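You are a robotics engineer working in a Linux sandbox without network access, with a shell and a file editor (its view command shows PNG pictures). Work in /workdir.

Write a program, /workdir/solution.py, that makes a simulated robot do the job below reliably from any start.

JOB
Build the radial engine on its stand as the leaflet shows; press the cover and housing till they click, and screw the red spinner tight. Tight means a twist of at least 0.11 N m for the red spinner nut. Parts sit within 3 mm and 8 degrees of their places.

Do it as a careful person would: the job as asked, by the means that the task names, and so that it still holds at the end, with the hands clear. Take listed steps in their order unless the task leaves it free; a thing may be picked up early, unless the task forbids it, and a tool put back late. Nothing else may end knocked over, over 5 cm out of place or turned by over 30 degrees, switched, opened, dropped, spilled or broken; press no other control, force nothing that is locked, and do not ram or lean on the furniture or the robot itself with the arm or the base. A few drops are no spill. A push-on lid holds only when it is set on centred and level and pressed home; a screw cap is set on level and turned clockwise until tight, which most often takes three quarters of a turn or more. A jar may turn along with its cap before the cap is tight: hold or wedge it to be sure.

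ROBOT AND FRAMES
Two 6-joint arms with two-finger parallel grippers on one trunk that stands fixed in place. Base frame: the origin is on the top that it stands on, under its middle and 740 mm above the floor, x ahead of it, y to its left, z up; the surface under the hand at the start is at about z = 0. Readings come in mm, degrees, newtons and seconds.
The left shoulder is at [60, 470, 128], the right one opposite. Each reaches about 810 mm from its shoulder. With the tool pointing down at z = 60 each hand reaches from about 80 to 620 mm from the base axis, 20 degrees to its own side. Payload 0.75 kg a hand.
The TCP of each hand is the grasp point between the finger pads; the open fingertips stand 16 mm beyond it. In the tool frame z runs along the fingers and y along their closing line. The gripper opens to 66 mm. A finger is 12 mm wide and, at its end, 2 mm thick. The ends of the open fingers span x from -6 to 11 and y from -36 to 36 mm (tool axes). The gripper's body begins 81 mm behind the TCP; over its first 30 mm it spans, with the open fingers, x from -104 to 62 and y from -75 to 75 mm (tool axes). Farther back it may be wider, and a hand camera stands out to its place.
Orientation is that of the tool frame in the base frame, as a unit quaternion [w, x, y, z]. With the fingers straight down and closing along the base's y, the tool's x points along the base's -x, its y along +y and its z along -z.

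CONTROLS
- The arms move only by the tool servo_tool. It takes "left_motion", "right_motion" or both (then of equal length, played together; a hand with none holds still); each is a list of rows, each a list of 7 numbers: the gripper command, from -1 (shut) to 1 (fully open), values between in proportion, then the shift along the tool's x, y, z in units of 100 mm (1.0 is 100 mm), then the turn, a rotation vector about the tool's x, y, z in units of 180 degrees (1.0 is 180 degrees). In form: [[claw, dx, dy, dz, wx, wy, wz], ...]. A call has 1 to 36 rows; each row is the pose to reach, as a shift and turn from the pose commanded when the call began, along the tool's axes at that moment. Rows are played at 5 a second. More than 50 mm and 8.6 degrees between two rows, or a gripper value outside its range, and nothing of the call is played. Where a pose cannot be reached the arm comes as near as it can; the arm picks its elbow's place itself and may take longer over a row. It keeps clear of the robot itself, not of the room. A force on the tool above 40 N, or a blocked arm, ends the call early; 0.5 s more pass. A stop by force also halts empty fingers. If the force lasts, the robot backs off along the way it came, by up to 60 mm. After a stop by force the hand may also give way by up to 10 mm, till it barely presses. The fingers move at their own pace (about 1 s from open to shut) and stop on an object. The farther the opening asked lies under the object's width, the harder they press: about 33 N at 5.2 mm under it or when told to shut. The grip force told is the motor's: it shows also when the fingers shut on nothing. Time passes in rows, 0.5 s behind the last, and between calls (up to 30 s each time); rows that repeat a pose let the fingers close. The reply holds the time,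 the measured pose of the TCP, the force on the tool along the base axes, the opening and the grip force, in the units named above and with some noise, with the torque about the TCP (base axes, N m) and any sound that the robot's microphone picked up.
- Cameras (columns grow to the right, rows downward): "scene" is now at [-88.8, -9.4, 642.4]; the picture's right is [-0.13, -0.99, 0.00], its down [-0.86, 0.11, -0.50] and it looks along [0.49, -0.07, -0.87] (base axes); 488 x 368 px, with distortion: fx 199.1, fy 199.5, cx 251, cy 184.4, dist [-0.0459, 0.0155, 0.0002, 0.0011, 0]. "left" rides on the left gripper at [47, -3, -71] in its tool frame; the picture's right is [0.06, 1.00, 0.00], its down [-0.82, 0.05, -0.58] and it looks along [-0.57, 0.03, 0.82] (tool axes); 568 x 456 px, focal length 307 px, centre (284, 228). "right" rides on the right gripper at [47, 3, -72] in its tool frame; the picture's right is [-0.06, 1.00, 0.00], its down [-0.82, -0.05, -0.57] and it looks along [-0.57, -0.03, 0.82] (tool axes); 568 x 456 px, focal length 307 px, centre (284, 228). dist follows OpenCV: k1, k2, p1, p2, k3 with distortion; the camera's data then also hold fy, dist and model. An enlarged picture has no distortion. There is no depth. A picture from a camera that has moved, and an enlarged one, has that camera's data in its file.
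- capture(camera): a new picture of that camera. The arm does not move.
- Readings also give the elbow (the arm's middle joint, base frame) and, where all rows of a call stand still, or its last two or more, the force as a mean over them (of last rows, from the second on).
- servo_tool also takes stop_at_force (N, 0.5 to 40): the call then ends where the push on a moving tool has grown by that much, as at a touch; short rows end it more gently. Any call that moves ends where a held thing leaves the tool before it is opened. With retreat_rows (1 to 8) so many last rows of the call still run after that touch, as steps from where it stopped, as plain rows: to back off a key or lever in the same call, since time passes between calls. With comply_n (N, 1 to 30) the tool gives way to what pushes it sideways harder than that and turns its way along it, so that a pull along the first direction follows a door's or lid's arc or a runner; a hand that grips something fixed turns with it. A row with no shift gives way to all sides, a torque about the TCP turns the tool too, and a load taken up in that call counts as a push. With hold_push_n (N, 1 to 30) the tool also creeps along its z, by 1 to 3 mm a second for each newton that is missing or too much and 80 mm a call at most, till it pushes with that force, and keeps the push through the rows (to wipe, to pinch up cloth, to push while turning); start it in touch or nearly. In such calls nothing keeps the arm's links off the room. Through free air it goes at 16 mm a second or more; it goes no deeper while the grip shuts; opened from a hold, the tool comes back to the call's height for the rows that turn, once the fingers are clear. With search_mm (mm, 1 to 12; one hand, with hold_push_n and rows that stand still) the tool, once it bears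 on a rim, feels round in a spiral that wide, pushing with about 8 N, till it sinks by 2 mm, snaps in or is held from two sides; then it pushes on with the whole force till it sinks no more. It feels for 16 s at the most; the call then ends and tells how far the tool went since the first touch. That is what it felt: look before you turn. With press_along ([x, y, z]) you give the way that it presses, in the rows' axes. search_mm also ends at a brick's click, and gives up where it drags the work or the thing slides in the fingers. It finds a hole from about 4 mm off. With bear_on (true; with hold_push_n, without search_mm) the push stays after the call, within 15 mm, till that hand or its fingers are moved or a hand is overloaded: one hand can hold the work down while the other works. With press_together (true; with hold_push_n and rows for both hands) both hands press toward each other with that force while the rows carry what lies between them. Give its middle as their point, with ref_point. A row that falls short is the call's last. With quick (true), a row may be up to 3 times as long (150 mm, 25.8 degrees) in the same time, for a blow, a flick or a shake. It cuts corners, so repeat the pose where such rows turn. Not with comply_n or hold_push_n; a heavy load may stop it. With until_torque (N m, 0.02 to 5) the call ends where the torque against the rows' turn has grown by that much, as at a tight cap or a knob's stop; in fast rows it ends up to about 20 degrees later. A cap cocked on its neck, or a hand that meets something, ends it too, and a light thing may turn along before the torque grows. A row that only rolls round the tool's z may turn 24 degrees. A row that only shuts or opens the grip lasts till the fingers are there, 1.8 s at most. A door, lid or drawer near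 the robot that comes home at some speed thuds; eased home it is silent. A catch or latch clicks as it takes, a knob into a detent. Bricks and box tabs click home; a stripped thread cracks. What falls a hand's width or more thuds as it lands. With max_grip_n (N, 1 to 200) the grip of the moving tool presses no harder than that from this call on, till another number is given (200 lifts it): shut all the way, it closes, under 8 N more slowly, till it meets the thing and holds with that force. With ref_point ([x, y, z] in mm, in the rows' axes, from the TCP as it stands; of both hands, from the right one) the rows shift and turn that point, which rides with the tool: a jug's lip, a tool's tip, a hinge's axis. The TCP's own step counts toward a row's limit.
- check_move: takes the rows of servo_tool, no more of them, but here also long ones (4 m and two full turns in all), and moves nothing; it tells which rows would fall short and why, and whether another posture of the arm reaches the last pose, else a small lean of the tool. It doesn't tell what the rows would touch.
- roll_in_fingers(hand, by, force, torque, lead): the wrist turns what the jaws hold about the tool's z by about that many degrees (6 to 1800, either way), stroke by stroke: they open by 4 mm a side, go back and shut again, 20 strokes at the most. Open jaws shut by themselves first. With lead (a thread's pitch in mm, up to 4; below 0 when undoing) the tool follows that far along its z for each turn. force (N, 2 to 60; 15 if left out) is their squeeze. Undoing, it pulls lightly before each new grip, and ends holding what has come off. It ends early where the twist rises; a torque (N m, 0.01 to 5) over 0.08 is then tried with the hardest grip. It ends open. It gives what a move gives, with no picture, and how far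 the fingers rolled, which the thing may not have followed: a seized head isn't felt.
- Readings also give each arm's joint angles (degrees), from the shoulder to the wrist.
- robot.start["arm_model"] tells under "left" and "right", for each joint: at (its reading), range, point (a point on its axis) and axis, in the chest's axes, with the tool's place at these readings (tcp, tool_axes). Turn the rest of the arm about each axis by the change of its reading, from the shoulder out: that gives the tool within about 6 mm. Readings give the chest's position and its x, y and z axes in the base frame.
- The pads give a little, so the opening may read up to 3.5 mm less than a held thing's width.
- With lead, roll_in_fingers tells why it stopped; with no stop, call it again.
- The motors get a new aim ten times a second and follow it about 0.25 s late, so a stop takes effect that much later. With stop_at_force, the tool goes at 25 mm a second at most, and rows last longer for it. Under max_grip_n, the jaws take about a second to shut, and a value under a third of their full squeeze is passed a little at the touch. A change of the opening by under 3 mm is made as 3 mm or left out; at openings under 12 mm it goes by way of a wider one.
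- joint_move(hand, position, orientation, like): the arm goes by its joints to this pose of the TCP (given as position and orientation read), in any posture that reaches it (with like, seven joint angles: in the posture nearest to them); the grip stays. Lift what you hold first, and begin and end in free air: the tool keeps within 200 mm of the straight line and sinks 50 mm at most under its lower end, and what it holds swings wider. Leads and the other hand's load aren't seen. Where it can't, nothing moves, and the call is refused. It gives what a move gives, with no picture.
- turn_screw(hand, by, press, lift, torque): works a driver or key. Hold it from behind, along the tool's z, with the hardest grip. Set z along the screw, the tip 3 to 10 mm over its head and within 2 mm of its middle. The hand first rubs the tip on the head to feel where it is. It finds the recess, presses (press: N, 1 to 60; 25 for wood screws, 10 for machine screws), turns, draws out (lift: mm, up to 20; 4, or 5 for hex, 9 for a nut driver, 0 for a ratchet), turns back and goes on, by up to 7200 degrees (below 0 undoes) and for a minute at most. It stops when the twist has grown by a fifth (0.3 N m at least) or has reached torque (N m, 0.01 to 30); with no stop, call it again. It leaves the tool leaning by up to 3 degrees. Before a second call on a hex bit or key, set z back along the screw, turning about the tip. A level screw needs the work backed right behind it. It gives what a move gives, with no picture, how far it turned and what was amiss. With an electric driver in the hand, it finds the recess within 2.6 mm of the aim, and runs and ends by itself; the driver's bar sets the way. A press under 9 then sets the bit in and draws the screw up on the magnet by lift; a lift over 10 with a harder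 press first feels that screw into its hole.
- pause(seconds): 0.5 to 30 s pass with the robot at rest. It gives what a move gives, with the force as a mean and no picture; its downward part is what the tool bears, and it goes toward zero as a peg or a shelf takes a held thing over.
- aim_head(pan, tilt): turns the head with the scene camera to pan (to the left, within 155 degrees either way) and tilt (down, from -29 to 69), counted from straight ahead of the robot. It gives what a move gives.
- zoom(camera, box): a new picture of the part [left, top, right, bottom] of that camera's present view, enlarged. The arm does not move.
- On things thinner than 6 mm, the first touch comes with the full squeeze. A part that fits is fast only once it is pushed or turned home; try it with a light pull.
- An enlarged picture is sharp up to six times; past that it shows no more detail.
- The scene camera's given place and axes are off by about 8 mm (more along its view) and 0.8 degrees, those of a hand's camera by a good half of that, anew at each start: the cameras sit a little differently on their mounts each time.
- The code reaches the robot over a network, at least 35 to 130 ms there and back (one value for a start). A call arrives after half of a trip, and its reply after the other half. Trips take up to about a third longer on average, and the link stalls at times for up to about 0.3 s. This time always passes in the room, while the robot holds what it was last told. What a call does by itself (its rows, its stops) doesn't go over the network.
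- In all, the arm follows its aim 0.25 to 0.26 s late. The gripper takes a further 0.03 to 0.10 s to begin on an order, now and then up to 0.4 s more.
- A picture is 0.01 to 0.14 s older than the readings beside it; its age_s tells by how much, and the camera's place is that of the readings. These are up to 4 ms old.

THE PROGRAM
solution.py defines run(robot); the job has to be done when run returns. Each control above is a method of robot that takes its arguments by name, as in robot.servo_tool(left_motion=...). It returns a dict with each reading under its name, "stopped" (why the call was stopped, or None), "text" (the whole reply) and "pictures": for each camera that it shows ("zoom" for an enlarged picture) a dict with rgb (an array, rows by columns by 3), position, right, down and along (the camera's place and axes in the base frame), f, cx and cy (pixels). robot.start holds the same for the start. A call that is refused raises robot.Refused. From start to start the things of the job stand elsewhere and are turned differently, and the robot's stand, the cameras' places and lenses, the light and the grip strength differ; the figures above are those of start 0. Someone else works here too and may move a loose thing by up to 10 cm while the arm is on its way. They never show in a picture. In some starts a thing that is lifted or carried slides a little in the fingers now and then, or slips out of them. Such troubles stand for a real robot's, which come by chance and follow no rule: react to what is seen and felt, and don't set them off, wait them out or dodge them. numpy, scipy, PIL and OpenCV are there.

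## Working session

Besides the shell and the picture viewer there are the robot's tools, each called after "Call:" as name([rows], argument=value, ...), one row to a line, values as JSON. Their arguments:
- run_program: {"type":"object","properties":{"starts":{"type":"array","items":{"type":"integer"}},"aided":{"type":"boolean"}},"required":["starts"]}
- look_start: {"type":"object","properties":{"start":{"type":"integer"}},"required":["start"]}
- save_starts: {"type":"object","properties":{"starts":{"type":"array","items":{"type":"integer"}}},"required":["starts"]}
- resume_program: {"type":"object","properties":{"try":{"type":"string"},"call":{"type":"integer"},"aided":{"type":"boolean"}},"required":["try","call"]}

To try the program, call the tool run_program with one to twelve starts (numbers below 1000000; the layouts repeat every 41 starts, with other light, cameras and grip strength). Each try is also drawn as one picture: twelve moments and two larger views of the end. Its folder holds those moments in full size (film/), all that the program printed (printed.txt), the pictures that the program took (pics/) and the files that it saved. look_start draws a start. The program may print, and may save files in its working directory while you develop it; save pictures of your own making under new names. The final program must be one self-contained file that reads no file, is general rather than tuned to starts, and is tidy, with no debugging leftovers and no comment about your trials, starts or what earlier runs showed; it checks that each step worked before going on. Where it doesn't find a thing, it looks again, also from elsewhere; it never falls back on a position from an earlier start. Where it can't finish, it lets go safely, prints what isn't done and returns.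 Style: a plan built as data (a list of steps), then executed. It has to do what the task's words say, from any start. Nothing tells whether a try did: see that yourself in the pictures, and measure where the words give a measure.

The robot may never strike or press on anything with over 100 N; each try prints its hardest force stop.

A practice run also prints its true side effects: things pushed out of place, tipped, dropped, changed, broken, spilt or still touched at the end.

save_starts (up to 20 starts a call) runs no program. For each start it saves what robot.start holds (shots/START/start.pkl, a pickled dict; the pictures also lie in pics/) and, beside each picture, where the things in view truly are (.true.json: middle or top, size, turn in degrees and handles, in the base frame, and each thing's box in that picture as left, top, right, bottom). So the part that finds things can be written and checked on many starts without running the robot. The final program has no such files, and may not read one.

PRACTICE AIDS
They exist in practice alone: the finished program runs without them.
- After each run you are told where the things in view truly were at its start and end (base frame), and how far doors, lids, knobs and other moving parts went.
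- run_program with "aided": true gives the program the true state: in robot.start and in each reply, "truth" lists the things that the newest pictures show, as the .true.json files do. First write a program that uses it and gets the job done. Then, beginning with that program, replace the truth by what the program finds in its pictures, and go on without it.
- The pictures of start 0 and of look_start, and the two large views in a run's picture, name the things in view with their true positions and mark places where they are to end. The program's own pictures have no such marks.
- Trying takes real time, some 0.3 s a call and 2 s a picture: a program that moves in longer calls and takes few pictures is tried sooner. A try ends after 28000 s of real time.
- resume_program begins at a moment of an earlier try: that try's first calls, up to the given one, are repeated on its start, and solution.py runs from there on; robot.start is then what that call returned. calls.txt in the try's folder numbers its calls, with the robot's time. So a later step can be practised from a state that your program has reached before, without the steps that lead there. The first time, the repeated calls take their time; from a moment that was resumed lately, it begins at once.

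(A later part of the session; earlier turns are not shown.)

View /workdir/m.png

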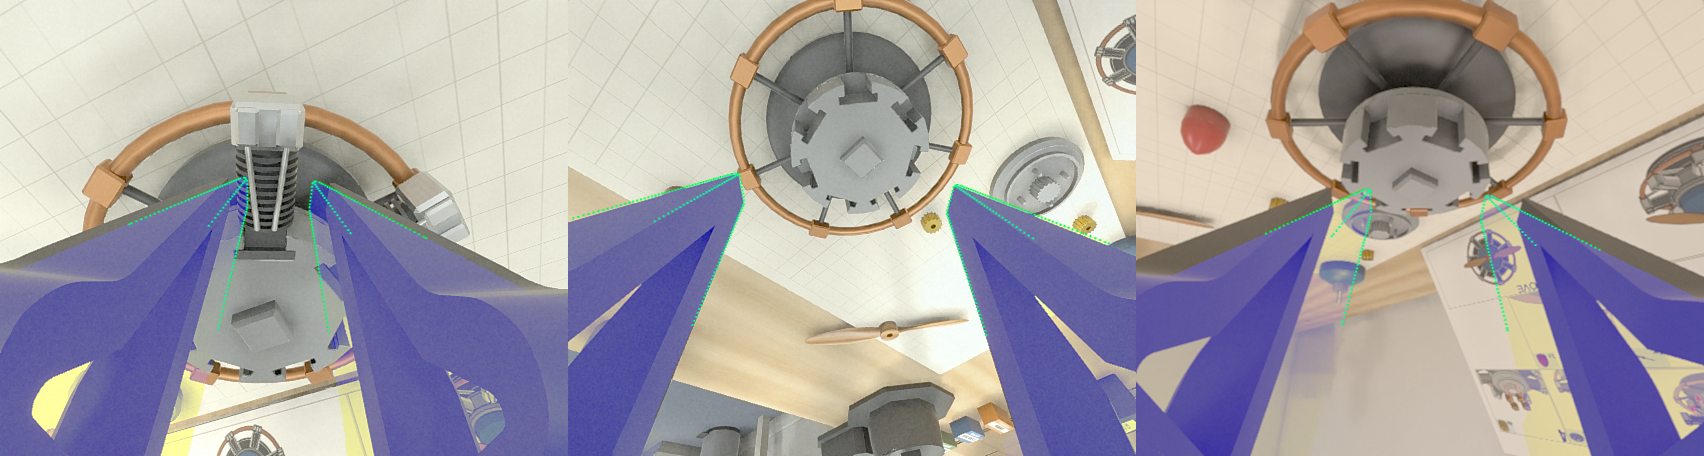

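```bash
cd /workdir && ls && cat mk.sh && wc -l src/*.py dev/*.py && cat src/a_poses.py src/b_shapes.py
```

```text
dev
m.png
m2.png
m3.png
m4.png
m_cover.png
m_gear.png
m_housing.png
mk.sh
pics
runs
shots
solution.py
src
start0
#!/bin/bash
cd /workdir; cat src/[a-y]_*.py dev/common.py "$@" > solution.py
    86 src/a_poses.py
    87 src/b_shapes.py
    62 src/c_models.py
   173 src/d_match.py
   184 src/e_arm.py
    90 src/f_parts.py
   229 src/h_job.py
    25 dev/an5.py
    25 dev/an5b.py
    21 dev/an5c.py
    29 dev/an5d.py
    25 dev/an5e.py
    14 dev/an8.py
    11 dev/an8b.py
    18 dev/an8c.py
    20 dev/an9.py
   125 dev/base.py
    54 dev/bundle.py
    16 dev/cal003.py
    71 dev/common.py
    18 dev/e1.py
    43 dev/e2.py
    25 dev/e3.py
    17 dev/e4.py
    22 dev/e5.py
    28 dev/fit2.py
    25 dev/fit_cyl.py
    44 dev/fit_fing.py
    28 dev/fit_rest.py
    19 dev/fit_stand.py
    12 dev/fix_true.py
   218 dev/geo.py
    62 dev/gridcal.py
    44 dev/lib.py
    14 dev/mont.py
   169 dev/old_e_arm.py
     9 dev/t1.py
    13 dev/t2.py
    10 dev/t3.py
    12 dev/t4.py
    13 dev/t_mount.py
     7 dev/v1.py
    20 dev/vis.py
    39 dev/x1.py
     6 dev/x10.py
    18 dev/x2.py
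    15 dev/x3.py
    24 dev/x4.py
    19 dev/x5.py
    46 dev/x6.py
    23 dev/x7.py
    15 dev/x8.py
    26 dev/x9.py
  2468 total
"""Builds the radial engine.

Lengths are in mm and angles in degrees; a pose is a 4 x 4 matrix. Parts are found with the scene camera,
and then located closely by fitting wire models to the edges in the hand cameras' pictures. Each arm first
calibrates itself on its fingertips and on the stand, and homes in on a place by repeating the same stroke.
"""
from dataclasses import dataclass

import cv2
import numpy as np
from scipy.optimize import least_squares, linear_sum_assignment
from scipy.spatial.transform import Rotation


class Trouble(Exception):
    """A step did not work out."""


# ---------------------------------------------------------------- poses

def unit(v):
    return v / np.maximum(np.linalg.norm(v, axis=-1, keepdims=True), 1e-9)


def pose(R=None, p=(0, 0, 0)):
    T = np.eye(4)
    if R is not None:
        T[:3, :3] = R
    T[:3, 3] = p
    return T


def shift(*p):
    return pose(p=p)


def up(height):
    return shift(0, 0, height)


def twist(x):
    """The pose of three shifts and a rotation vector."""
    return pose(cv2.Rodrigues(np.radians(np.array(x[3:], float)))[0], x[:3])


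def untwist(T):
    return np.r_[T[:3, 3], Rotation.from_matrix(T[:3, :3]).as_rotvec(degrees=True)]


def turn(axis, angle):
    return twist(np.eye(6)[3 + 'xyz'.index(axis)] * angle)


def inv(T):
    return np.linalg.inv(T)


def apply(T, points):
    return np.asarray(points, float) @ T[:3, :3].T + T[:3, 3]


def squared_up(axes):
    u, _, vt = np.linalg.svd(np.array(axes, float).T)
    return u @ vt


def heading(T):
    return np.degrees(np.arctan2(T[..., 1, 0] - T[..., 0, 1], T[..., 0, 0] + T[..., 1, 1]))


def lean(T):
    return np.degrees(np.arccos(np.clip(T[..., 2, 2], -1, 1)))


def levelled(T, z):
    return shift(*T[:2, 3], z) @ turn('z', heading(T))


def apart(A, B):
    return np.linalg.norm(A[:3, 3] - B[:3, 3])


def pairs(items):
    return zip(items[:-1], items[1:])


# ---------------------------------------------------------------- wire models

class Shape:
    """Triangles that hide things, and edges (two ends and the normals of the two faces that meet there)."""

    def __init__(self, tris, edges):
        self.tris, self.edges = tris, edges

    def __add__(self, other):
        return Shape(np.concatenate([self.tris, other.tris]), np.concatenate([self.edges, other.edges]))

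    def __radd__(self, _):
        return self

    def at(self, T):
        edges = self.edges @ T[:3, :3].T
        edges[:, :2] += T[:3, 3]
        return Shape(apply(T, self.tris), edges)

    def around(self, n):
        return sum(self.at(turn('z', 360 / n * k)) for k in range(n))

    def blind(self):
        return Shape(self.tris, self.edges[:0])

    def points(self):
        corners = np.concatenate([self.tris.reshape(-1, 3), self.tris.mean(1)])
        return corners[np.unique(np.round(corners / 4), axis=0, return_index=True)[1]]


def loft(rings, caps=True):
    a = np.array(rings, float)
    b = np.roll(a, -1, 1)
    sides = unit(np.cross(b[1:] - a[:-1], a[1:] - b[:-1]))
    tris = [np.stack([a[:-1], b[:-1], b[1:]], 2), np.stack([a[:-1], b[1:], a[1:]], 2)]
    ends = [sides[0], sides[-1]]
    for k, sign in ((0, -1), (-1, 1)) if caps else ():
        mid = np.broadcast_to(a[k].mean(0), a[k].shape)
        ends[k] = np.broadcast_to(sign * unit(np.cross(a[k] - mid, b[k] - mid).sum(0)), mid.shape)
        tris.append(np.stack([a[k], b[k], mid][::sign], 1))
    faces = np.concatenate([ends[0][None], sides, ends[1][None]])
    edges = [np.stack([a, b, faces[:-1], faces[1:]], 2), np.stack([a[:-1], a[1:], np.roll(sides, 1, 1), sides], 2)]
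    return Shape(np.concatenate([t.reshape(-1, 3, 3) for t in tris]),
                 np.concatenate([e.reshape(-1, 4, 3) for e in edges]))


def prism(corners, z0, z1):
    return loft([[(x, y, z) for x, y in corners] for z in (z0, z1)])


def lathe(profile, n=32, caps=True):
    a = np.arange(n) * 2 * np.pi / n
    return loft([np.c_[r * np.cos(a), r * np.sin(a), np.full(n, z)] for r, z in profile], caps)


def rectangle(x0, x1, y0, y1, z):
    return [(x0, y0, z), (x1, y0, z), (x1, y1, z), (x0, y1, z)]


def box(x0, x1, y0, y1, z0, z1):
    return loft([rectangle(x0, x1, y0, y1, z) for z in (z0, z1)])


def chamfered(x0, x1, y0, y1, z0, z1, c):
    def ring(z, inset, cut):
        l, r, f, b = x0 + inset, x1 - inset, y0 + inset, y1 - inset
        return [(l + cut, f, z), (r - cut, f, z), (r, f + cut, z), (r, b - cut, z),
                (r - cut, b, z), (l + cut, b, z), (l, b - cut, z), (l, f + cut, z)]
    return loft([ring(z0, c, .05), ring(z0 + c, 0, c), ring(z1 - c, 0, c), ring(z1, c, .05)])


def rod(a, b, r):
    d = np.subtract(b, a)
    R = Rotation.align_vectors([d], [[0, 0, 1]])[0].as_matrix()
    return lathe([(r, 0), (r, np.linalg.norm(d))], 12).at(pose(R, a))


def repeated(corners, n):
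    """The corners of one sector, repeated all round."""
    flat = np.c_[corners, np.zeros(len(corners))]
    return np.concatenate([apply(turn('z', 360 / n * k), flat)[:, :2] for k in range(n)])


def cog(n, root, tip, wide, narrow, z0, z1):
    return prism(repeated([(root, -wide), (tip, -narrow), (tip, narrow), (root, wide)], n), z0, z1)
```

```bash
cd /workdir && cat src/c_models.py src/d_match.py
```

```text
def stand_model():
    slot = [(33.77, 11.2), (38.27, 11.2), (38.27, 7.95), (44.65, 7.95)]
    sector = [(x, -y) for x, y in slot[::-1]] + slot + [(41.2, 19.84)]
    case = prism(repeated(sector, 7), 45, 66.6) + lathe([(45.6, 40.9), (45.6, 45)], 48)
    boss = loft([rectangle(-h, h, -h, h, z) for h, z in ((9.94, 66.6), (9.94, 72.2), (8.54, 74))])
    ring = lathe([(82.9 + 3.3 * np.cos(a), 38.2 + 3.3 * np.sin(a)) for a in np.arange(13) * np.pi / 6], 56, False)
    spokes = (box(77, 89, -7.9, 7.9, 36, 44) + rod((20, 0, 23), (77, 0, 36.4), 2.33)).around(7)
    return case + boss + ring + spokes + lathe([(65, 5), (65, 13.9)], 48)


def cylinder_model(finned=True):
    """Its flange is toward -x, its head toward +x."""
    barrel = lathe([(r, x) for r in [7.5 if finned else 10.9] for x in (-15.7, 13.9)], 16).blind()
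    if finned:
        barrel += sum(lathe([(10.9, x), (10.9, x + 1.43)], 24) for x in -15.67 + 2.9 * np.arange(10))
    ends = box(-28, -24, -11, 11, 0, 21.6) + box(-24, -15.7, -7.54, 7.54, 2, 19.1)
    ends += chamfered(13.9, 28, -11, 11, 0, 22.1, 1.63)
    valves = sum(chamfered(15.9, 27, 6 * s - 3.43, 6 * s + 3.43, 21.1, 25.1, 1)
                 + rod((-14.2, 3.1 * s, 21.3), (15.9, 6 * s, 23.3), .9) for s in (1, -1))
    return barrel.at(up(11.07) @ turn('y', 90)) + ends + valves


def cover_model():
    """Its pins stand on its x and y axes, square with the socket underneath."""
    dish = lathe([(45, 0), (45, 7.2), (40.96, 10.8), (35.45, 10.8), (35.45, 15.56), (32.93, 15.56), (32.93, 10.8)], 48)
    sun = cog(16, 9.62, 11.17, 1.28, .55, 10.8, 24.65).at(turn('z', 7.3))
    return dish + sun + lathe([(2.53, 10.8), (2.53, 18.7), (1.43, 20.8)], 14).at(shift(21.5, 0, 0)).around(4)


def gear_model():
    return cog(14, 8, 9.45, 1.22, .62, 0, 12.6) + lathe([(2.8, 12.6), (2.8, 12.62)], 20)


def housing_model():
    return lathe([(39.3, 0), (39.3, 15.4), (32, 22.5), (25, 26.4), (19, 28.6), (12.94, 29.65), (12.94, 41.5),
                  (3.94, 41.5), (3.94, 60.85), (2.95, 62.4)], 48)


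def propeller_model():
    def section(x, chord, thick, pitch):
        a = np.arange(12) * np.pi / 6
        flat = np.c_[np.zeros(12), chord * np.cos(a), thick * np.sin(a)]
        return apply(shift(x, 0, 7) @ turn('x', pitch), flat)
    blade = loft([section(*s) for s in ((12, 5, 4, 30), (30, 8, 3, 25), (55, 11.5, 2.2, 20), (80, 11, 1.7, 15),
                                        (100, 8, 1.2, 12), (114, 3, .8, 10))])
    return lathe([(13, 0), (13, 14)]) + lathe([(4.5, 14), (4.5, 14.02)], 20) + blade.around(2)


def spinner_model():
    return lathe([(14, 0), (14, 10), (12.5, 18), (8, 27), (3, 31)])


def fingers(width):
    """Both fingers, in the frame of the fingertips; only the edges near the tips are true to shape."""
    def finger(length):
        return loft([rectangle(-5 - .357 * d, 5 + .196 * d, -.14 + .103 * d, 1.48 + .453 * d, -d) for d in (length, 0)])
    root = finger(80) + box(-40, 14, 9, 80, -80, -53)
    one = (Shape(root.tris, finger(38).edges[finger(38).edges[:, :2, 2].max(1) > -1])).at(shift(0, width / 2, 0))
    mirror = np.array([1, -1, 1])
    return one + Shape(one.tris[:, ::-1] * mirror, one.edges * mirror)


# ---------------------------------------------------------------- fitting models to pictures

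def sample(image, uv):
    uv = (uv - .5).astype(np.float32)
    return cv2.remap(image, uv[..., 0], uv[..., 1], cv2.INTER_LINEAR, borderMode=cv2.BORDER_REPLICATE)


def hidden(points, tris):
    """Which points (camera frame) lie behind one of the triangles."""
    a, b, c = tris.transpose(1, 0, 2)
    n = np.cross(b - a, c - a)
    depth = (n * a).sum(1)
    a, b, c, n, depth = (x[depth < -1e-6].astype(np.float32) for x in (a, b, c, n, depth))
    walls = [np.cross(u, v).T for u, v in ((a, b), (b, c), (c, a))]
    near = (points - .25 * unit(points)).astype(np.float32)
    out = np.zeros(len(points), bool)
    for k in range(0, len(points), 64):
        p = near[k:k + 64]
        inside = np.maximum(np.maximum(p @ walls[0], p @ walls[1]), p @ walls[2]) <= 0
        out[k:k + 64] = (inside & (p @ n.T < depth)).any(1)
    return out


class Picture:
    """A picture with its lens and its edges. Poses in here are those of shapes in the camera's frame."""

    def __init__(self, data):
        self.rgb, self.f = data['rgb'], float(data['f'])
        self.centre = np.array([data['cx'], data['cy']], float)
        self.size = np.array(self.rgb.shape[1::-1])
        self.camera = pose(squared_up([data['right'], data['down'], data['along']]), data['position'])
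        self.smooth = cv2.GaussianBlur(self.rgb.astype(np.float32), (0, 0), .9)
        self.gx, self.gy = (cv2.Sobel(self.smooth, -1, *d, ksize=3) / 8 for d in ((1, 0), (0, 1)))
        self.power = (self.gx ** 2 + self.gy ** 2).sum(2)
        self.grain = 1.6 * np.sqrt(np.percentile(self.power[::3, ::3], 40))
        self.maps = {}

    def project(self, points):
        return points[..., :2] / points[..., 2:] * self.f + self.centre

    def shows(self, points, margin=3):
        uv = self.project(points)
        return (points[..., 2] > 15) & ((uv > margin) & (uv < self.size - margin)).all(-1)

    def outline(self, shape, T, cover=None, gap=5.):
        """Points on the edges that can be seen, and the edges' directions (both in the shape's frame)."""
        a, b, n1, n2 = shape.edges.transpose(1, 0, 2)
        view = inv(T)[:3, 3] - (a + b) / 2
        s1, s2 = (n1 * view).sum(1), (n2 * view).sum(1)
        keep = (s1 * s2 < 0) | ((s1 > 0) & ((n1 * n2).sum(1) < .8))
        keep &= (apply(T, a)[:, 2] > 15) & (apply(T, b)[:, 2] > 15)
        a, b = a[keep], b[keep]
        length = np.linalg.norm(self.project(apply(T, a)) - self.project(apply(T, b)), axis=1)
        ends = np.r_[0, np.cumsum(length)]
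        along = np.arange(gap / 2, ends[-1], gap)
        k = np.searchsorted(ends, along) - 1
        margin = np.clip(2 / length[k], 0, .5)
        points = a[k] + (b - a)[k] * np.clip((along - ends[k]) / length[k], margin, 1 - margin)[:, None]
        seen = self.shows(apply(T, points))
        tris = apply(T, shape.tris)
        seen[seen] = ~hidden(apply(T, points[seen]), tris if cover is None else np.concatenate([tris, cover.tris]))
        return points[seen], unit(b - a)[k[seen]]

    def normals(self, T, points, directions):
        uv = self.project(apply(T, points))
        t = unit(self.project(apply(T, points + .1 * directions)) - uv)
        return uv, np.c_[-t[:, 1], t[:, 0]]

    def crossings(self, uv, n, reach):
        """Along each normal: where edges that run the same way cross it, and how clear they are (0 to 1)."""
        steps = np.arange(-reach - 1, reach + 1.1)
        t = np.c_[n[:, 1], -n[:, 0]][:, None]
        at = uv[:, None] + n[:, None] * steps[:, None]
        gx, gy, colour = (sum(sample(g, at + t * k) for k in (-1.5, 0, 1.5)) / 3
                          for g in (self.gx, self.gy, self.smooth))
        across = np.linalg.norm(gx * n[:, None, :1] + gy * n[:, None, 1:], axis=2)
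        along = np.linalg.norm(gx * t[..., :1] + gy * t[..., 1:], axis=2)
        l, m, r = across[:, :-2], across[:, 1:-1], across[:, 2:]
        peak = (m > l) & (m >= r) & (along[:, 1:-1] < .6 * m)
        where = steps[1:-1] + np.where(peak, .5 * (l - r) / np.minimum(l - 2 * m + r, -1e-6), 0)
        return where, peak * m ** 2 / (m ** 2 + (self.grain + .015 * colour[:, 1:-1].mean(2)) ** 2)

    def nearness(self, blur):
        """For eight directions, how much more of such an edge lies near each pixel than round about."""
        if blur not in self.maps:
            clear = self.power / (self.power + (1.5 * self.grain + .03 * self.smooth.mean(2)) ** 2)
            c = (self.gx ** 2 - self.gy ** 2).sum(2) / (self.power + 1e-6)
            s = 2 * (self.gx * self.gy).sum(2) / (self.power + 1e-6)
            maps = []
            for a in np.arange(8) * np.pi / 4:
                m = np.clip(2 * clear * (c * np.cos(a) + s * np.sin(a) - .5), 0, 1).astype(np.float32)
                m = cv2.GaussianBlur(cv2.dilate(m, np.ones((blur, blur))), (0, 0), .5 * blur)
                maps.append(m - .5 * cv2.blur(m, (6 * blur + 9,) * 2))
            self.maps[blur] = np.array(maps)
        return self.maps[blur]

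    def directions(self, T, points, directions):
        uv, n = self.normals(T, points, directions)
        return uv.astype(int), np.round(np.arctan2(n[:, 1], n[:, 0]) * 8 / np.pi).astype(int) % 8

    def slide(self, shape, T, radius, cover=None, blur=3, gap=4.):
        """Slides the outline over the picture by up to radius pixels; gives the best score and its pose."""
        points, directions = self.outline(shape, T, cover, gap)
        if len(points) < 12:
            return -1., T
        uv, ways = self.directions(T, points, directions)
        r = int(radius)
        low, high = uv.min(0) - r, uv.max(0) + r + 1
        inner = self.nearness(blur)[:, max(low[1], 0):high[1], max(low[0], 0):high[0]]
        maps = np.pad(inner, [(0, 0)] + [(max(-low[k], 0), max(high[k] - self.size[k], 0)) for k in (1, 0)])
        score = sum(maps[k, v:v + 2 * r + 1, u:u + 2 * r + 1] for k, (u, v) in zip(ways, uv - uv.min(0)))
        dv, du = np.array(np.unravel_index(score.argmax(), score.shape)) - r
        mid = apply(T, points.mean(0))
        moved = mid + np.array([du, dv, 0]) * mid[2] / self.f
        return float(score.max()) / len(points), twist(np.r_[0, 0, 0, np.degrees(np.cross(unit(mid), unit(moved)))]) @ T

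    def search(self, shape, T, spread, cover=None, blurs=(9, 9, 5, 5, 3, 3), count=1200):
        """Tries a cloud of poses round T and draws it in on those that match best; gives the score and pose."""
        rng = np.random.default_rng(0)
        spread = np.array(spread, float)
        cloud = rng.normal(size=(count, 6)) * spread
        best, top = np.zeros(6), -1.
        for k, blur in enumerate(blurs):
            if k % 2 == 0:
                points, directions = self.outline(shape, T @ twist(best), cover)
                if len(points) < 12:
                    return -1., T
                some = rng.permutation(len(points))[:260]
                points, ways = points[some], self.directions(T @ twist(best), points[some], directions[some])[1]
            R = T[:3, :3] @ Rotation.from_rotvec(cloud[:, 3:], degrees=True).as_matrix()
            uv = self.project(points @ R.transpose(0, 2, 1) + apply(T, cloud[:, None, :3]))
            u, v = np.clip(uv, 0, self.size - 1).astype(int).transpose(2, 0, 1)
            score = self.nearness(blur)[ways, v, u].mean(1) - .004 * ((cloud / spread) ** 2).sum(1)
            elite = cloud[np.argsort(-score)[:count // 30]]
            best, top = elite[0], score.max()
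            a, b, c = elite[rng.integers(len(elite), size=(3, count))]
            cloud = a + (b - c) * rng.uniform(.1, .7, (count, 1)) + .02 * spread * rng.normal(size=(count, 6))
            cloud[:len(elite)] = elite
        return float(top), T @ twist(best)


def refine(pictures, shape, T, spread, cover=None, prior=None, reaches=(5, 3, 2)):
    """Draws the outline onto the pictures' edges; gives the share of it that is met, and the pose."""
    prior = T if prior is None else prior
    weight = np.diag(1 / np.square(np.array(spread, float)))
    met = []
    for reach in reaches:
        found = []
        for picture in pictures:
            points, directions = picture.outline(shape, T, cover)
            if len(points) > 3:
                r = max(2, int(reach * np.sqrt(picture.f / pictures[0].f)))
                uv, n = picture.normals(T, points, directions)
                found.append((picture, points, uv, n, r, *picture.crossings(uv, n, r)))
        if not found:
            return 0., T
        for step in range(5):
            H, g, met = weight.copy(), -weight @ untwist(inv(prior) @ T), []
            for picture, points, uv, n, r, where, clear in found:
                at = apply(T, points)
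                miss = where - ((picture.project(at) - uv) * n).sum(1)[:, None]
                sigma = max(.7, .6 * r * .7 ** step)
                w = clear * np.exp(-.5 * (miss / sigma) ** 2)
                w /= (w.sum(1, keepdims=True) + .3) * (1 + sigma) ** 2
                d = np.c_[n, -(n * at[:, :2]).sum(1) / at[:, 2]] * picture.f / at[:, 2:] @ T[:3, :3]
                J = np.c_[d, np.radians(np.cross(points, d))]
                H += J.T @ (J * w.sum(1)[:, None])
                g += J.T @ (w * miss).sum(1)
                met.append((clear * (np.abs(miss) < 1.3)).max(1))
            T = T @ twist(np.linalg.solve(H, g))
    return float(np.concatenate(met).mean()), T
```

```bash
cd /workdir && cat src/e_arm.py src/f_parts.py
```

```text
# ---------------------------------------------------------------- the arms

TIPS = shift(3.5, 0, 16)
DOWN = turn('x', 180)
JOINTS = [0, 1, 3, 4, 5, 6]
SAG = np.array([0, -.7, -.2, 0, 0, 0])
PLAY = np.array([1, 1.8, 1.4, 1, 1.2, 1])


def reading(reply, side):
    w, x, y, z = reply[side + '_orientation']
    return pose(Rotation.from_quat([x, y, z, w]).as_matrix(), reply[side + '_position'])


def enlarge(robot, camera, whole, point, radius):
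    """An enlarged picture round a point that is given in the camera's frame."""
    half = whole.size / whole.size[1] * np.clip(radius * whole.f / point[2], whole.size[1] / 12, whole.size[1] / 2.2)
    centre = np.clip(whole.project(point), half, whole.size - half)
    return Picture(robot.zoom(camera=camera, box=np.r_[centre - half, centre + half].tolist())['pictures']['zoom'])


class Arm:
    """One arm. Its poses are those of the fingertips; q holds the joint angles as the motors read them."""

    def __init__(self, robot, side):
        self.robot, self.side, self.sign = robot, side, 1 if side == 'left' else -1
        model, chest = robot.start['arm_model'][side], np.array(robot.start['chest position'])
        self.zero = np.array(model['at'])[JOINTS]
        self.low, self.high = np.array(model['range'])[JOINTS].T
        self.points = np.array(model['point'])[JOINTS] + chest
        self.axes = unit(np.array(model['axis'])[JOINTS])
        self.hinges = np.zeros((6, 4, 4))
        self.hinges[:, :3, :3] = np.cross(np.eye(3), self.axes[:, None])
        self.hinges[:, :3, 3] = np.cross(self.points, self.axes)
        self.tool = pose(squared_up(model['tool_axes']), model['tcp'] + chest)
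        self.bias, self.base, self.sightings = np.zeros(6), np.zeros(3), []
        self.sounds = []
        self.read(robot.start)
        self.mount = inv(reading(robot.start, side) @ TIPS) @ Picture(robot.start['pictures'][side]).camera
        self.rough_mount = self.mount
        self.opening, self.trim = 66., SAG.copy()
        self.aim = self.forward(self.q + SAG)

    def forward(self, q, jacobian=False):
        angles = np.radians(q - self.zero)[..., None, None]
        turns = np.eye(4) + np.sin(angles) * self.hinges + (1 - np.cos(angles)) * (self.hinges @ self.hinges)
        links = [np.eye(4)]
        for k in range(6):
            links.append(links[-1] @ turns[..., k, :, :])
        T = links[-1] @ self.tool
        if not jacobian:
            return T
        links = np.stack(links[1:], -3)[..., :3, :]
        axes = (links[..., :3] @ self.axes[..., None])[..., 0]
        points = (links[..., :3] @ self.points[..., None])[..., 0] + links[..., 3]
        return T, np.concatenate([np.cross(axes, T[..., None, :3, 3] - points), 200 * axes], -1)

    def inverse(self, T, q, low=-np.inf, high=np.inf):
        """Joint angles near q for poses of the tool, and by how much they miss them."""
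        for _ in range(20):
            now, J = self.forward(q, True)
            turning = np.cross(now[..., :3, :3], T[..., :3, :3], axis=-2).sum(-1)
            miss = np.concatenate([(T - now)[..., :3, 3], 100 * turning], -1)
            for _ in range(2):
                step = np.degrees(np.linalg.solve(J @ J.swapaxes(-1, -2) + 20 * np.eye(6), J @ miss[..., None]))[..., 0]
                J = J * ~((q <= low) & (step < 0) | (q >= high) & (step > 0))[..., None]
            last, q = q, np.clip(q + step * 25 / np.maximum(np.abs(step).max(-1, keepdims=True), 25), low, high)
            if np.abs(q - last).max() < .002:
                break
        return q, np.linalg.norm(miss, axis=-1)

    def tips(self, q=None):
        return shift(*self.base) @ self.forward((self.q if q is None else q) + self.bias) @ TIPS

    def camera(self):
        return self.tips() @ self.mount

    def joints_for(self, T, near=None):
        """The usual postures for poses (or those near a given posture), and by how much they miss the poses."""
        T = shift(*-self.base) @ T @ inv(TIPS)
        if near is None:
            x, y = np.moveaxis(T[..., :2, 3] - 200 * T[..., :2, 2] - self.points[0, :2], -1, 0)
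            near = np.zeros(x.shape + (6,)) + [0, 10, 80, 0, 90, 0]
            near[..., 0] = np.degrees(np.arctan2(y, x)) * self.axes[0, 2]
            near[..., 5] = heading(inv(self.forward(near)) @ T) * np.sign(self.axes[5] @ self.tool[:3, 2])
            near = near - self.bias
        low = np.maximum(self.low + 3, [-180, -180, 20, -180, 12, -180])
        q, miss = self.inverse(T, near + self.bias, low + self.bias, self.high - 3 + self.bias)
        return q - self.bias, miss

    def strain(self, T):
        """How awkward poses are for this arm: about 0 for easy ones, over 50 for those out of reach."""
        q, miss = self.joints_for(T)
        room = np.minimum(q - self.low, self.high - q).min(-1)
        lacks = [(50 - q[..., 2]) / 12, (40 - q[..., 4]) / 12, (np.abs(q[..., 3]) - 25) / 25, (16 - room) / 4]
        return (np.maximum(lacks, 0) ** 2).sum(0) + (miss > .5) * (50 + miss)

    def viewpoint(self, point, distance, way=0, slant=0):
        """A pose from which the camera sees a point, slanted as far as the arm needs to reach it."""
        x, y = point[:2] - self.points[0, :2]
        sight = apply(self.mount, unit(np.array([0, -.25, 1])) * distance)
        poses = np.array([shift(*point) @ turn('z', np.degrees(np.arctan2(y, x))) @ turn('y', -slant - more)
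                          @ turn('z', 180 + way) @ DOWN @ shift(*-sight) for more in range(0, 40, 4)])
        return poses[np.argmin(self.strain(poses) + .3 * np.arange(len(poses)))]

    def read(self, reply):
        self.q = self.inverse(reading(reply, self.side), np.array(reply[self.side + '_joint angles'])[JOINTS])[0]
        self.width = reply[self.side + '_grip_width']
        self.force = np.array(reply[self.side + '_contact_force'])
        self.reply = reply

    def send(self, aims, **options):
        """Plays commanded poses of the tool; tells whether all of them were played."""
        for k in range(0, len(aims), 36):
            rows = np.array([np.r_[self.opening / 33 - 1, untwist(inv(self.aim) @ aim) / np.repeat([100, 180], 3)]
                             for aim in aims[k:k + 36]])
            self.read(self.robot.servo_tool(**{self.side + '_motion': rows.tolist()}, **options))
            self.aim = aims[k:k + 36][-1]
            if self.reply['stopped'] or 'out of reach' in self.reply['text']:
                self.aim = self.forward(self.q + self.trim)
                return False
        return True

    def follow(self, postures, pace=36.):
        """Goes through postures at an even pace."""
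        path = np.array([self.inverse(self.aim, self.q)[0], *(np.array(postures) + self.trim)])
        path = np.concatenate([np.linspace(a, b, 8, endpoint=False) for a, b in pairs(path)] + [path[-1:]])
        steps = np.array([untwist(inv(a) @ b) for a, b in pairs(self.forward(path))])
        rows = np.maximum(np.linalg.norm(steps[:, :3], axis=1) / pace, np.linalg.norm(steps[:, 3:], axis=1) / 7.5)
        rows = np.r_[0, np.cumsum(rows + 1e-6)]
        at = np.linspace(0, rows[-1], int(rows[-1]) + 2)[1:]
        return self.send(self.forward(np.transpose([np.interp(at, rows, joint) for joint in path.T])))

    def glide(self, q):
        """A smooth move to a posture nearby; gives what is still missing."""
        self.aim = self.forward(q + self.trim)
        x, y, z, w = Rotation.from_matrix(self.aim[:3, :3]).as_quat()
        self.read(self.robot.joint_move(hand=self.side, position=self.aim[:3, 3].tolist(), orientation=[w, x, y, z],
                                        like=np.insert(q, 2, 0).tolist()))
        return q - self.q

    def step(self, T):
        return self.glide(self.joints_for(T, self.q)[0])

    def stroke(self, T, back):
        """Goes to a pose from another one so that every joint runs through its friction, always the same way."""
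        q = self.joints_for(T, self.q)[0]
        away = self.joints_for(back, q)[0] - q
        self.glide(q + np.where(away < -.1, -1, 1) * np.maximum(np.abs(away), PLAY))
        return self.glide(q)

    def shove(self, way, pace=10., **options):
        """Shifts the command straight by a vector of the base frame."""
        local = self.tips()[:3, :3].T @ np.array(way, float)
        shares = np.linspace(0, 1, int(np.linalg.norm(way) / pace) + 2)[1:]
        return self.send([self.aim @ shift(*local * k) for k in shares], **options)

    def grip(self, opening, **options):
        self.opening = opening
        return self.send([self.aim] * 3, **options)

    def look(self, *spots):
        """A whole picture, and an enlarged one for each spot (a point and a radius round it)."""
        pictures = [Picture(self.robot.capture(camera=self.side)['pictures'][self.side])]
        for point, radius in spots:
            pictures.append(enlarge(self.robot, self.side, pictures[0], apply(inv(self.camera()), point), radius))
        return pictures

    def own_fingers(self):
        return fingers(self.width).at(inv(self.mount))

    def calibrate(self, seen, stand):
        """Takes one more sighting of the stand and works out by how much the readings are off."""
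        self.sightings.append((self.q, seen))

        def misfit(x):
            self.bias, self.base, self.mount = x[:6], x[6:9], twist(x[9:]) @ self.rough_mount
            misses = [untwist(inv(stand) @ self.tips(q) @ self.mount @ T) for q, T in self.sightings]
            return np.r_[(misses / np.repeat([.4, .12], 3)).ravel(),
                         x / [2, 1.5, 1.5, 3, 3, 3, 10, 10, 3, .3, .2, .4, .4, .4, .4]]
        start = np.r_[self.bias, self.base, untwist(self.mount @ inv(self.rough_mount))]
        misfit(start + least_squares(lambda change: misfit(start + change), np.zeros(15), loss='soft_l1').x)


# ---------------------------------------------------------------- the parts and the ways to hold them

BOARD = 5.
STAND = stand_model()


@dataclass(eq=False)
class Kind:
    name: str
    shape: Shape
    plain: Shape    # what is counted on of it, once it is fitted
    seats: list     # its places, in the stand's frame
    ways: int       # in how many headings it fits a place
    depth: float    # how far it slides down into its place
    slack: float    # how far off its place it still finds its way in
    hold: tuple     # where the fingertips go
    width: float
    headings: range
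    tilts: tuple = (-26, -18, -10, 0, 10, 18, 26)
    key: tuple = (0, 0, 0)

    def __post_init__(self):
        self.points = self.shape.points()
        self.height, self.radius = self.points[:, 2].max(), np.hypot(*self.points[:, :2].T).max()
        self.middle = np.array([0, 0, self.height / 2])
        self.turns = np.array([turn('z', 360 / self.ways * k) for k in range(self.ways)])
        self.grasps = np.array([shift(*self.hold) @ turn('z', way) @ turn('y', tilt) @ DOWN
                                for way in self.headings for tilt in self.tilts])


def circle(n, radius, z):
    return [turn('z', 360 / n * k) @ shift(radius, 0, z) for k in range(n)]


CYLINDER = Kind('cylinder', cylinder_model(), cylinder_model(False), circle(7, 62, 45), 1, 21.6, .35,
                (-3, 0, 5), 21.8, range(0, 360, 180), key=(-26, 0, 0))
COVER = Kind('cover', cover_model(), cover_model(), [up(66.6)], 4, 7.4, .7,
             (0, 0, 14.5), 22.3, range(45, 360, 90))
GEAR = Kind('gear', gear_model(), lathe([(9.4, 0), (9.4, 12.6)], 12).blind(), circle(4, 21.5, 77.4), 24, 10, .7,
            (0, 0, 5.5), 18.9, range(0, 360, 15))
HOUSING = Kind('housing', housing_model(), housing_model(), [up(77.4)], 12, 5, .7,
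               (0, 0, 33), 25.9, range(0, 360, 30))
PROPELLER = Kind('propeller', propeller_model(), propeller_model().blind(), [up(118.9) @ turn('z', 90)], 2, 21, .7,
                 (0, 0, 4), 26, range(0, 360, 180))
SPINNER = Kind('spinner', spinner_model(), spinner_model().blind(), [up(133)], 12, 7, .7,
               (0, 0, 5), 28, range(0, 360, 30), tilts=(0,))
KINDS = [CYLINDER, COVER, GEAR, HOUSING, PROPELLER, SPINNER]


@dataclass(eq=False)
class Part:
    kind: Kind
    pose: np.ndarray

    def points(self):
        return apply(self.pose, self.kind.points)


def back(distance):
    """Draws a pose of the fingertips back along the fingers."""
    return up(-distance)


def clearance(T, points, width, opening):
    """For poses of the fingertips: about how far the nearest of the points keeps from the gripper."""
    T = np.asarray(T, np.float32)
    offset = points - T[..., :3, 3].reshape(-1, 3).mean(0)
    near = (np.hypot(*offset[:, :2].T) < np.where(offset[:, 2] > 15, 200, 65)) & (offset[:, 2] > -14)
    points = np.r_[points[near], [[0, 0, -999]]].astype(np.float32)
    x, y, z = np.moveaxis((points - T[..., None, :3, 3]) @ T[..., :3, :3], -1, 0)
    y = np.abs(y)
    solids = [(x - 5 + .2 * z, .36 * z - 5 - x, y - opening / 2 - 1.5 + .46 * z, width / 2 - y, z),
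              (x - 20, -28 - x, y - opening / 2 - 45, z + 42),
              (x - 68, -x, y - 30, z + 70),
              (x - 60, -108 - x, y - 76, z + 95)]
    return np.min([np.max(sides, 0).min(-1) for sides in solids], 0)


def shortfall(room, wanted):
    return (np.clip(wanted - room, 0, 14) / 1.5) ** 2


def off_the_board(T, opening):
    """Draws poses of the fingertips back until both fingers keep above the board."""
    lowest = T[..., 2, 3] - 5 * np.abs(T[..., 2, 0]) - (opening / 2 + 1.5) * np.abs(T[..., 2, 1])
    T = T.copy()
    T[..., :3, 3] += T[..., :3, 2] * (np.maximum(BOARD + 1.5 - lowest, 0) / T[..., 2, 2])[..., None]
    return T
```

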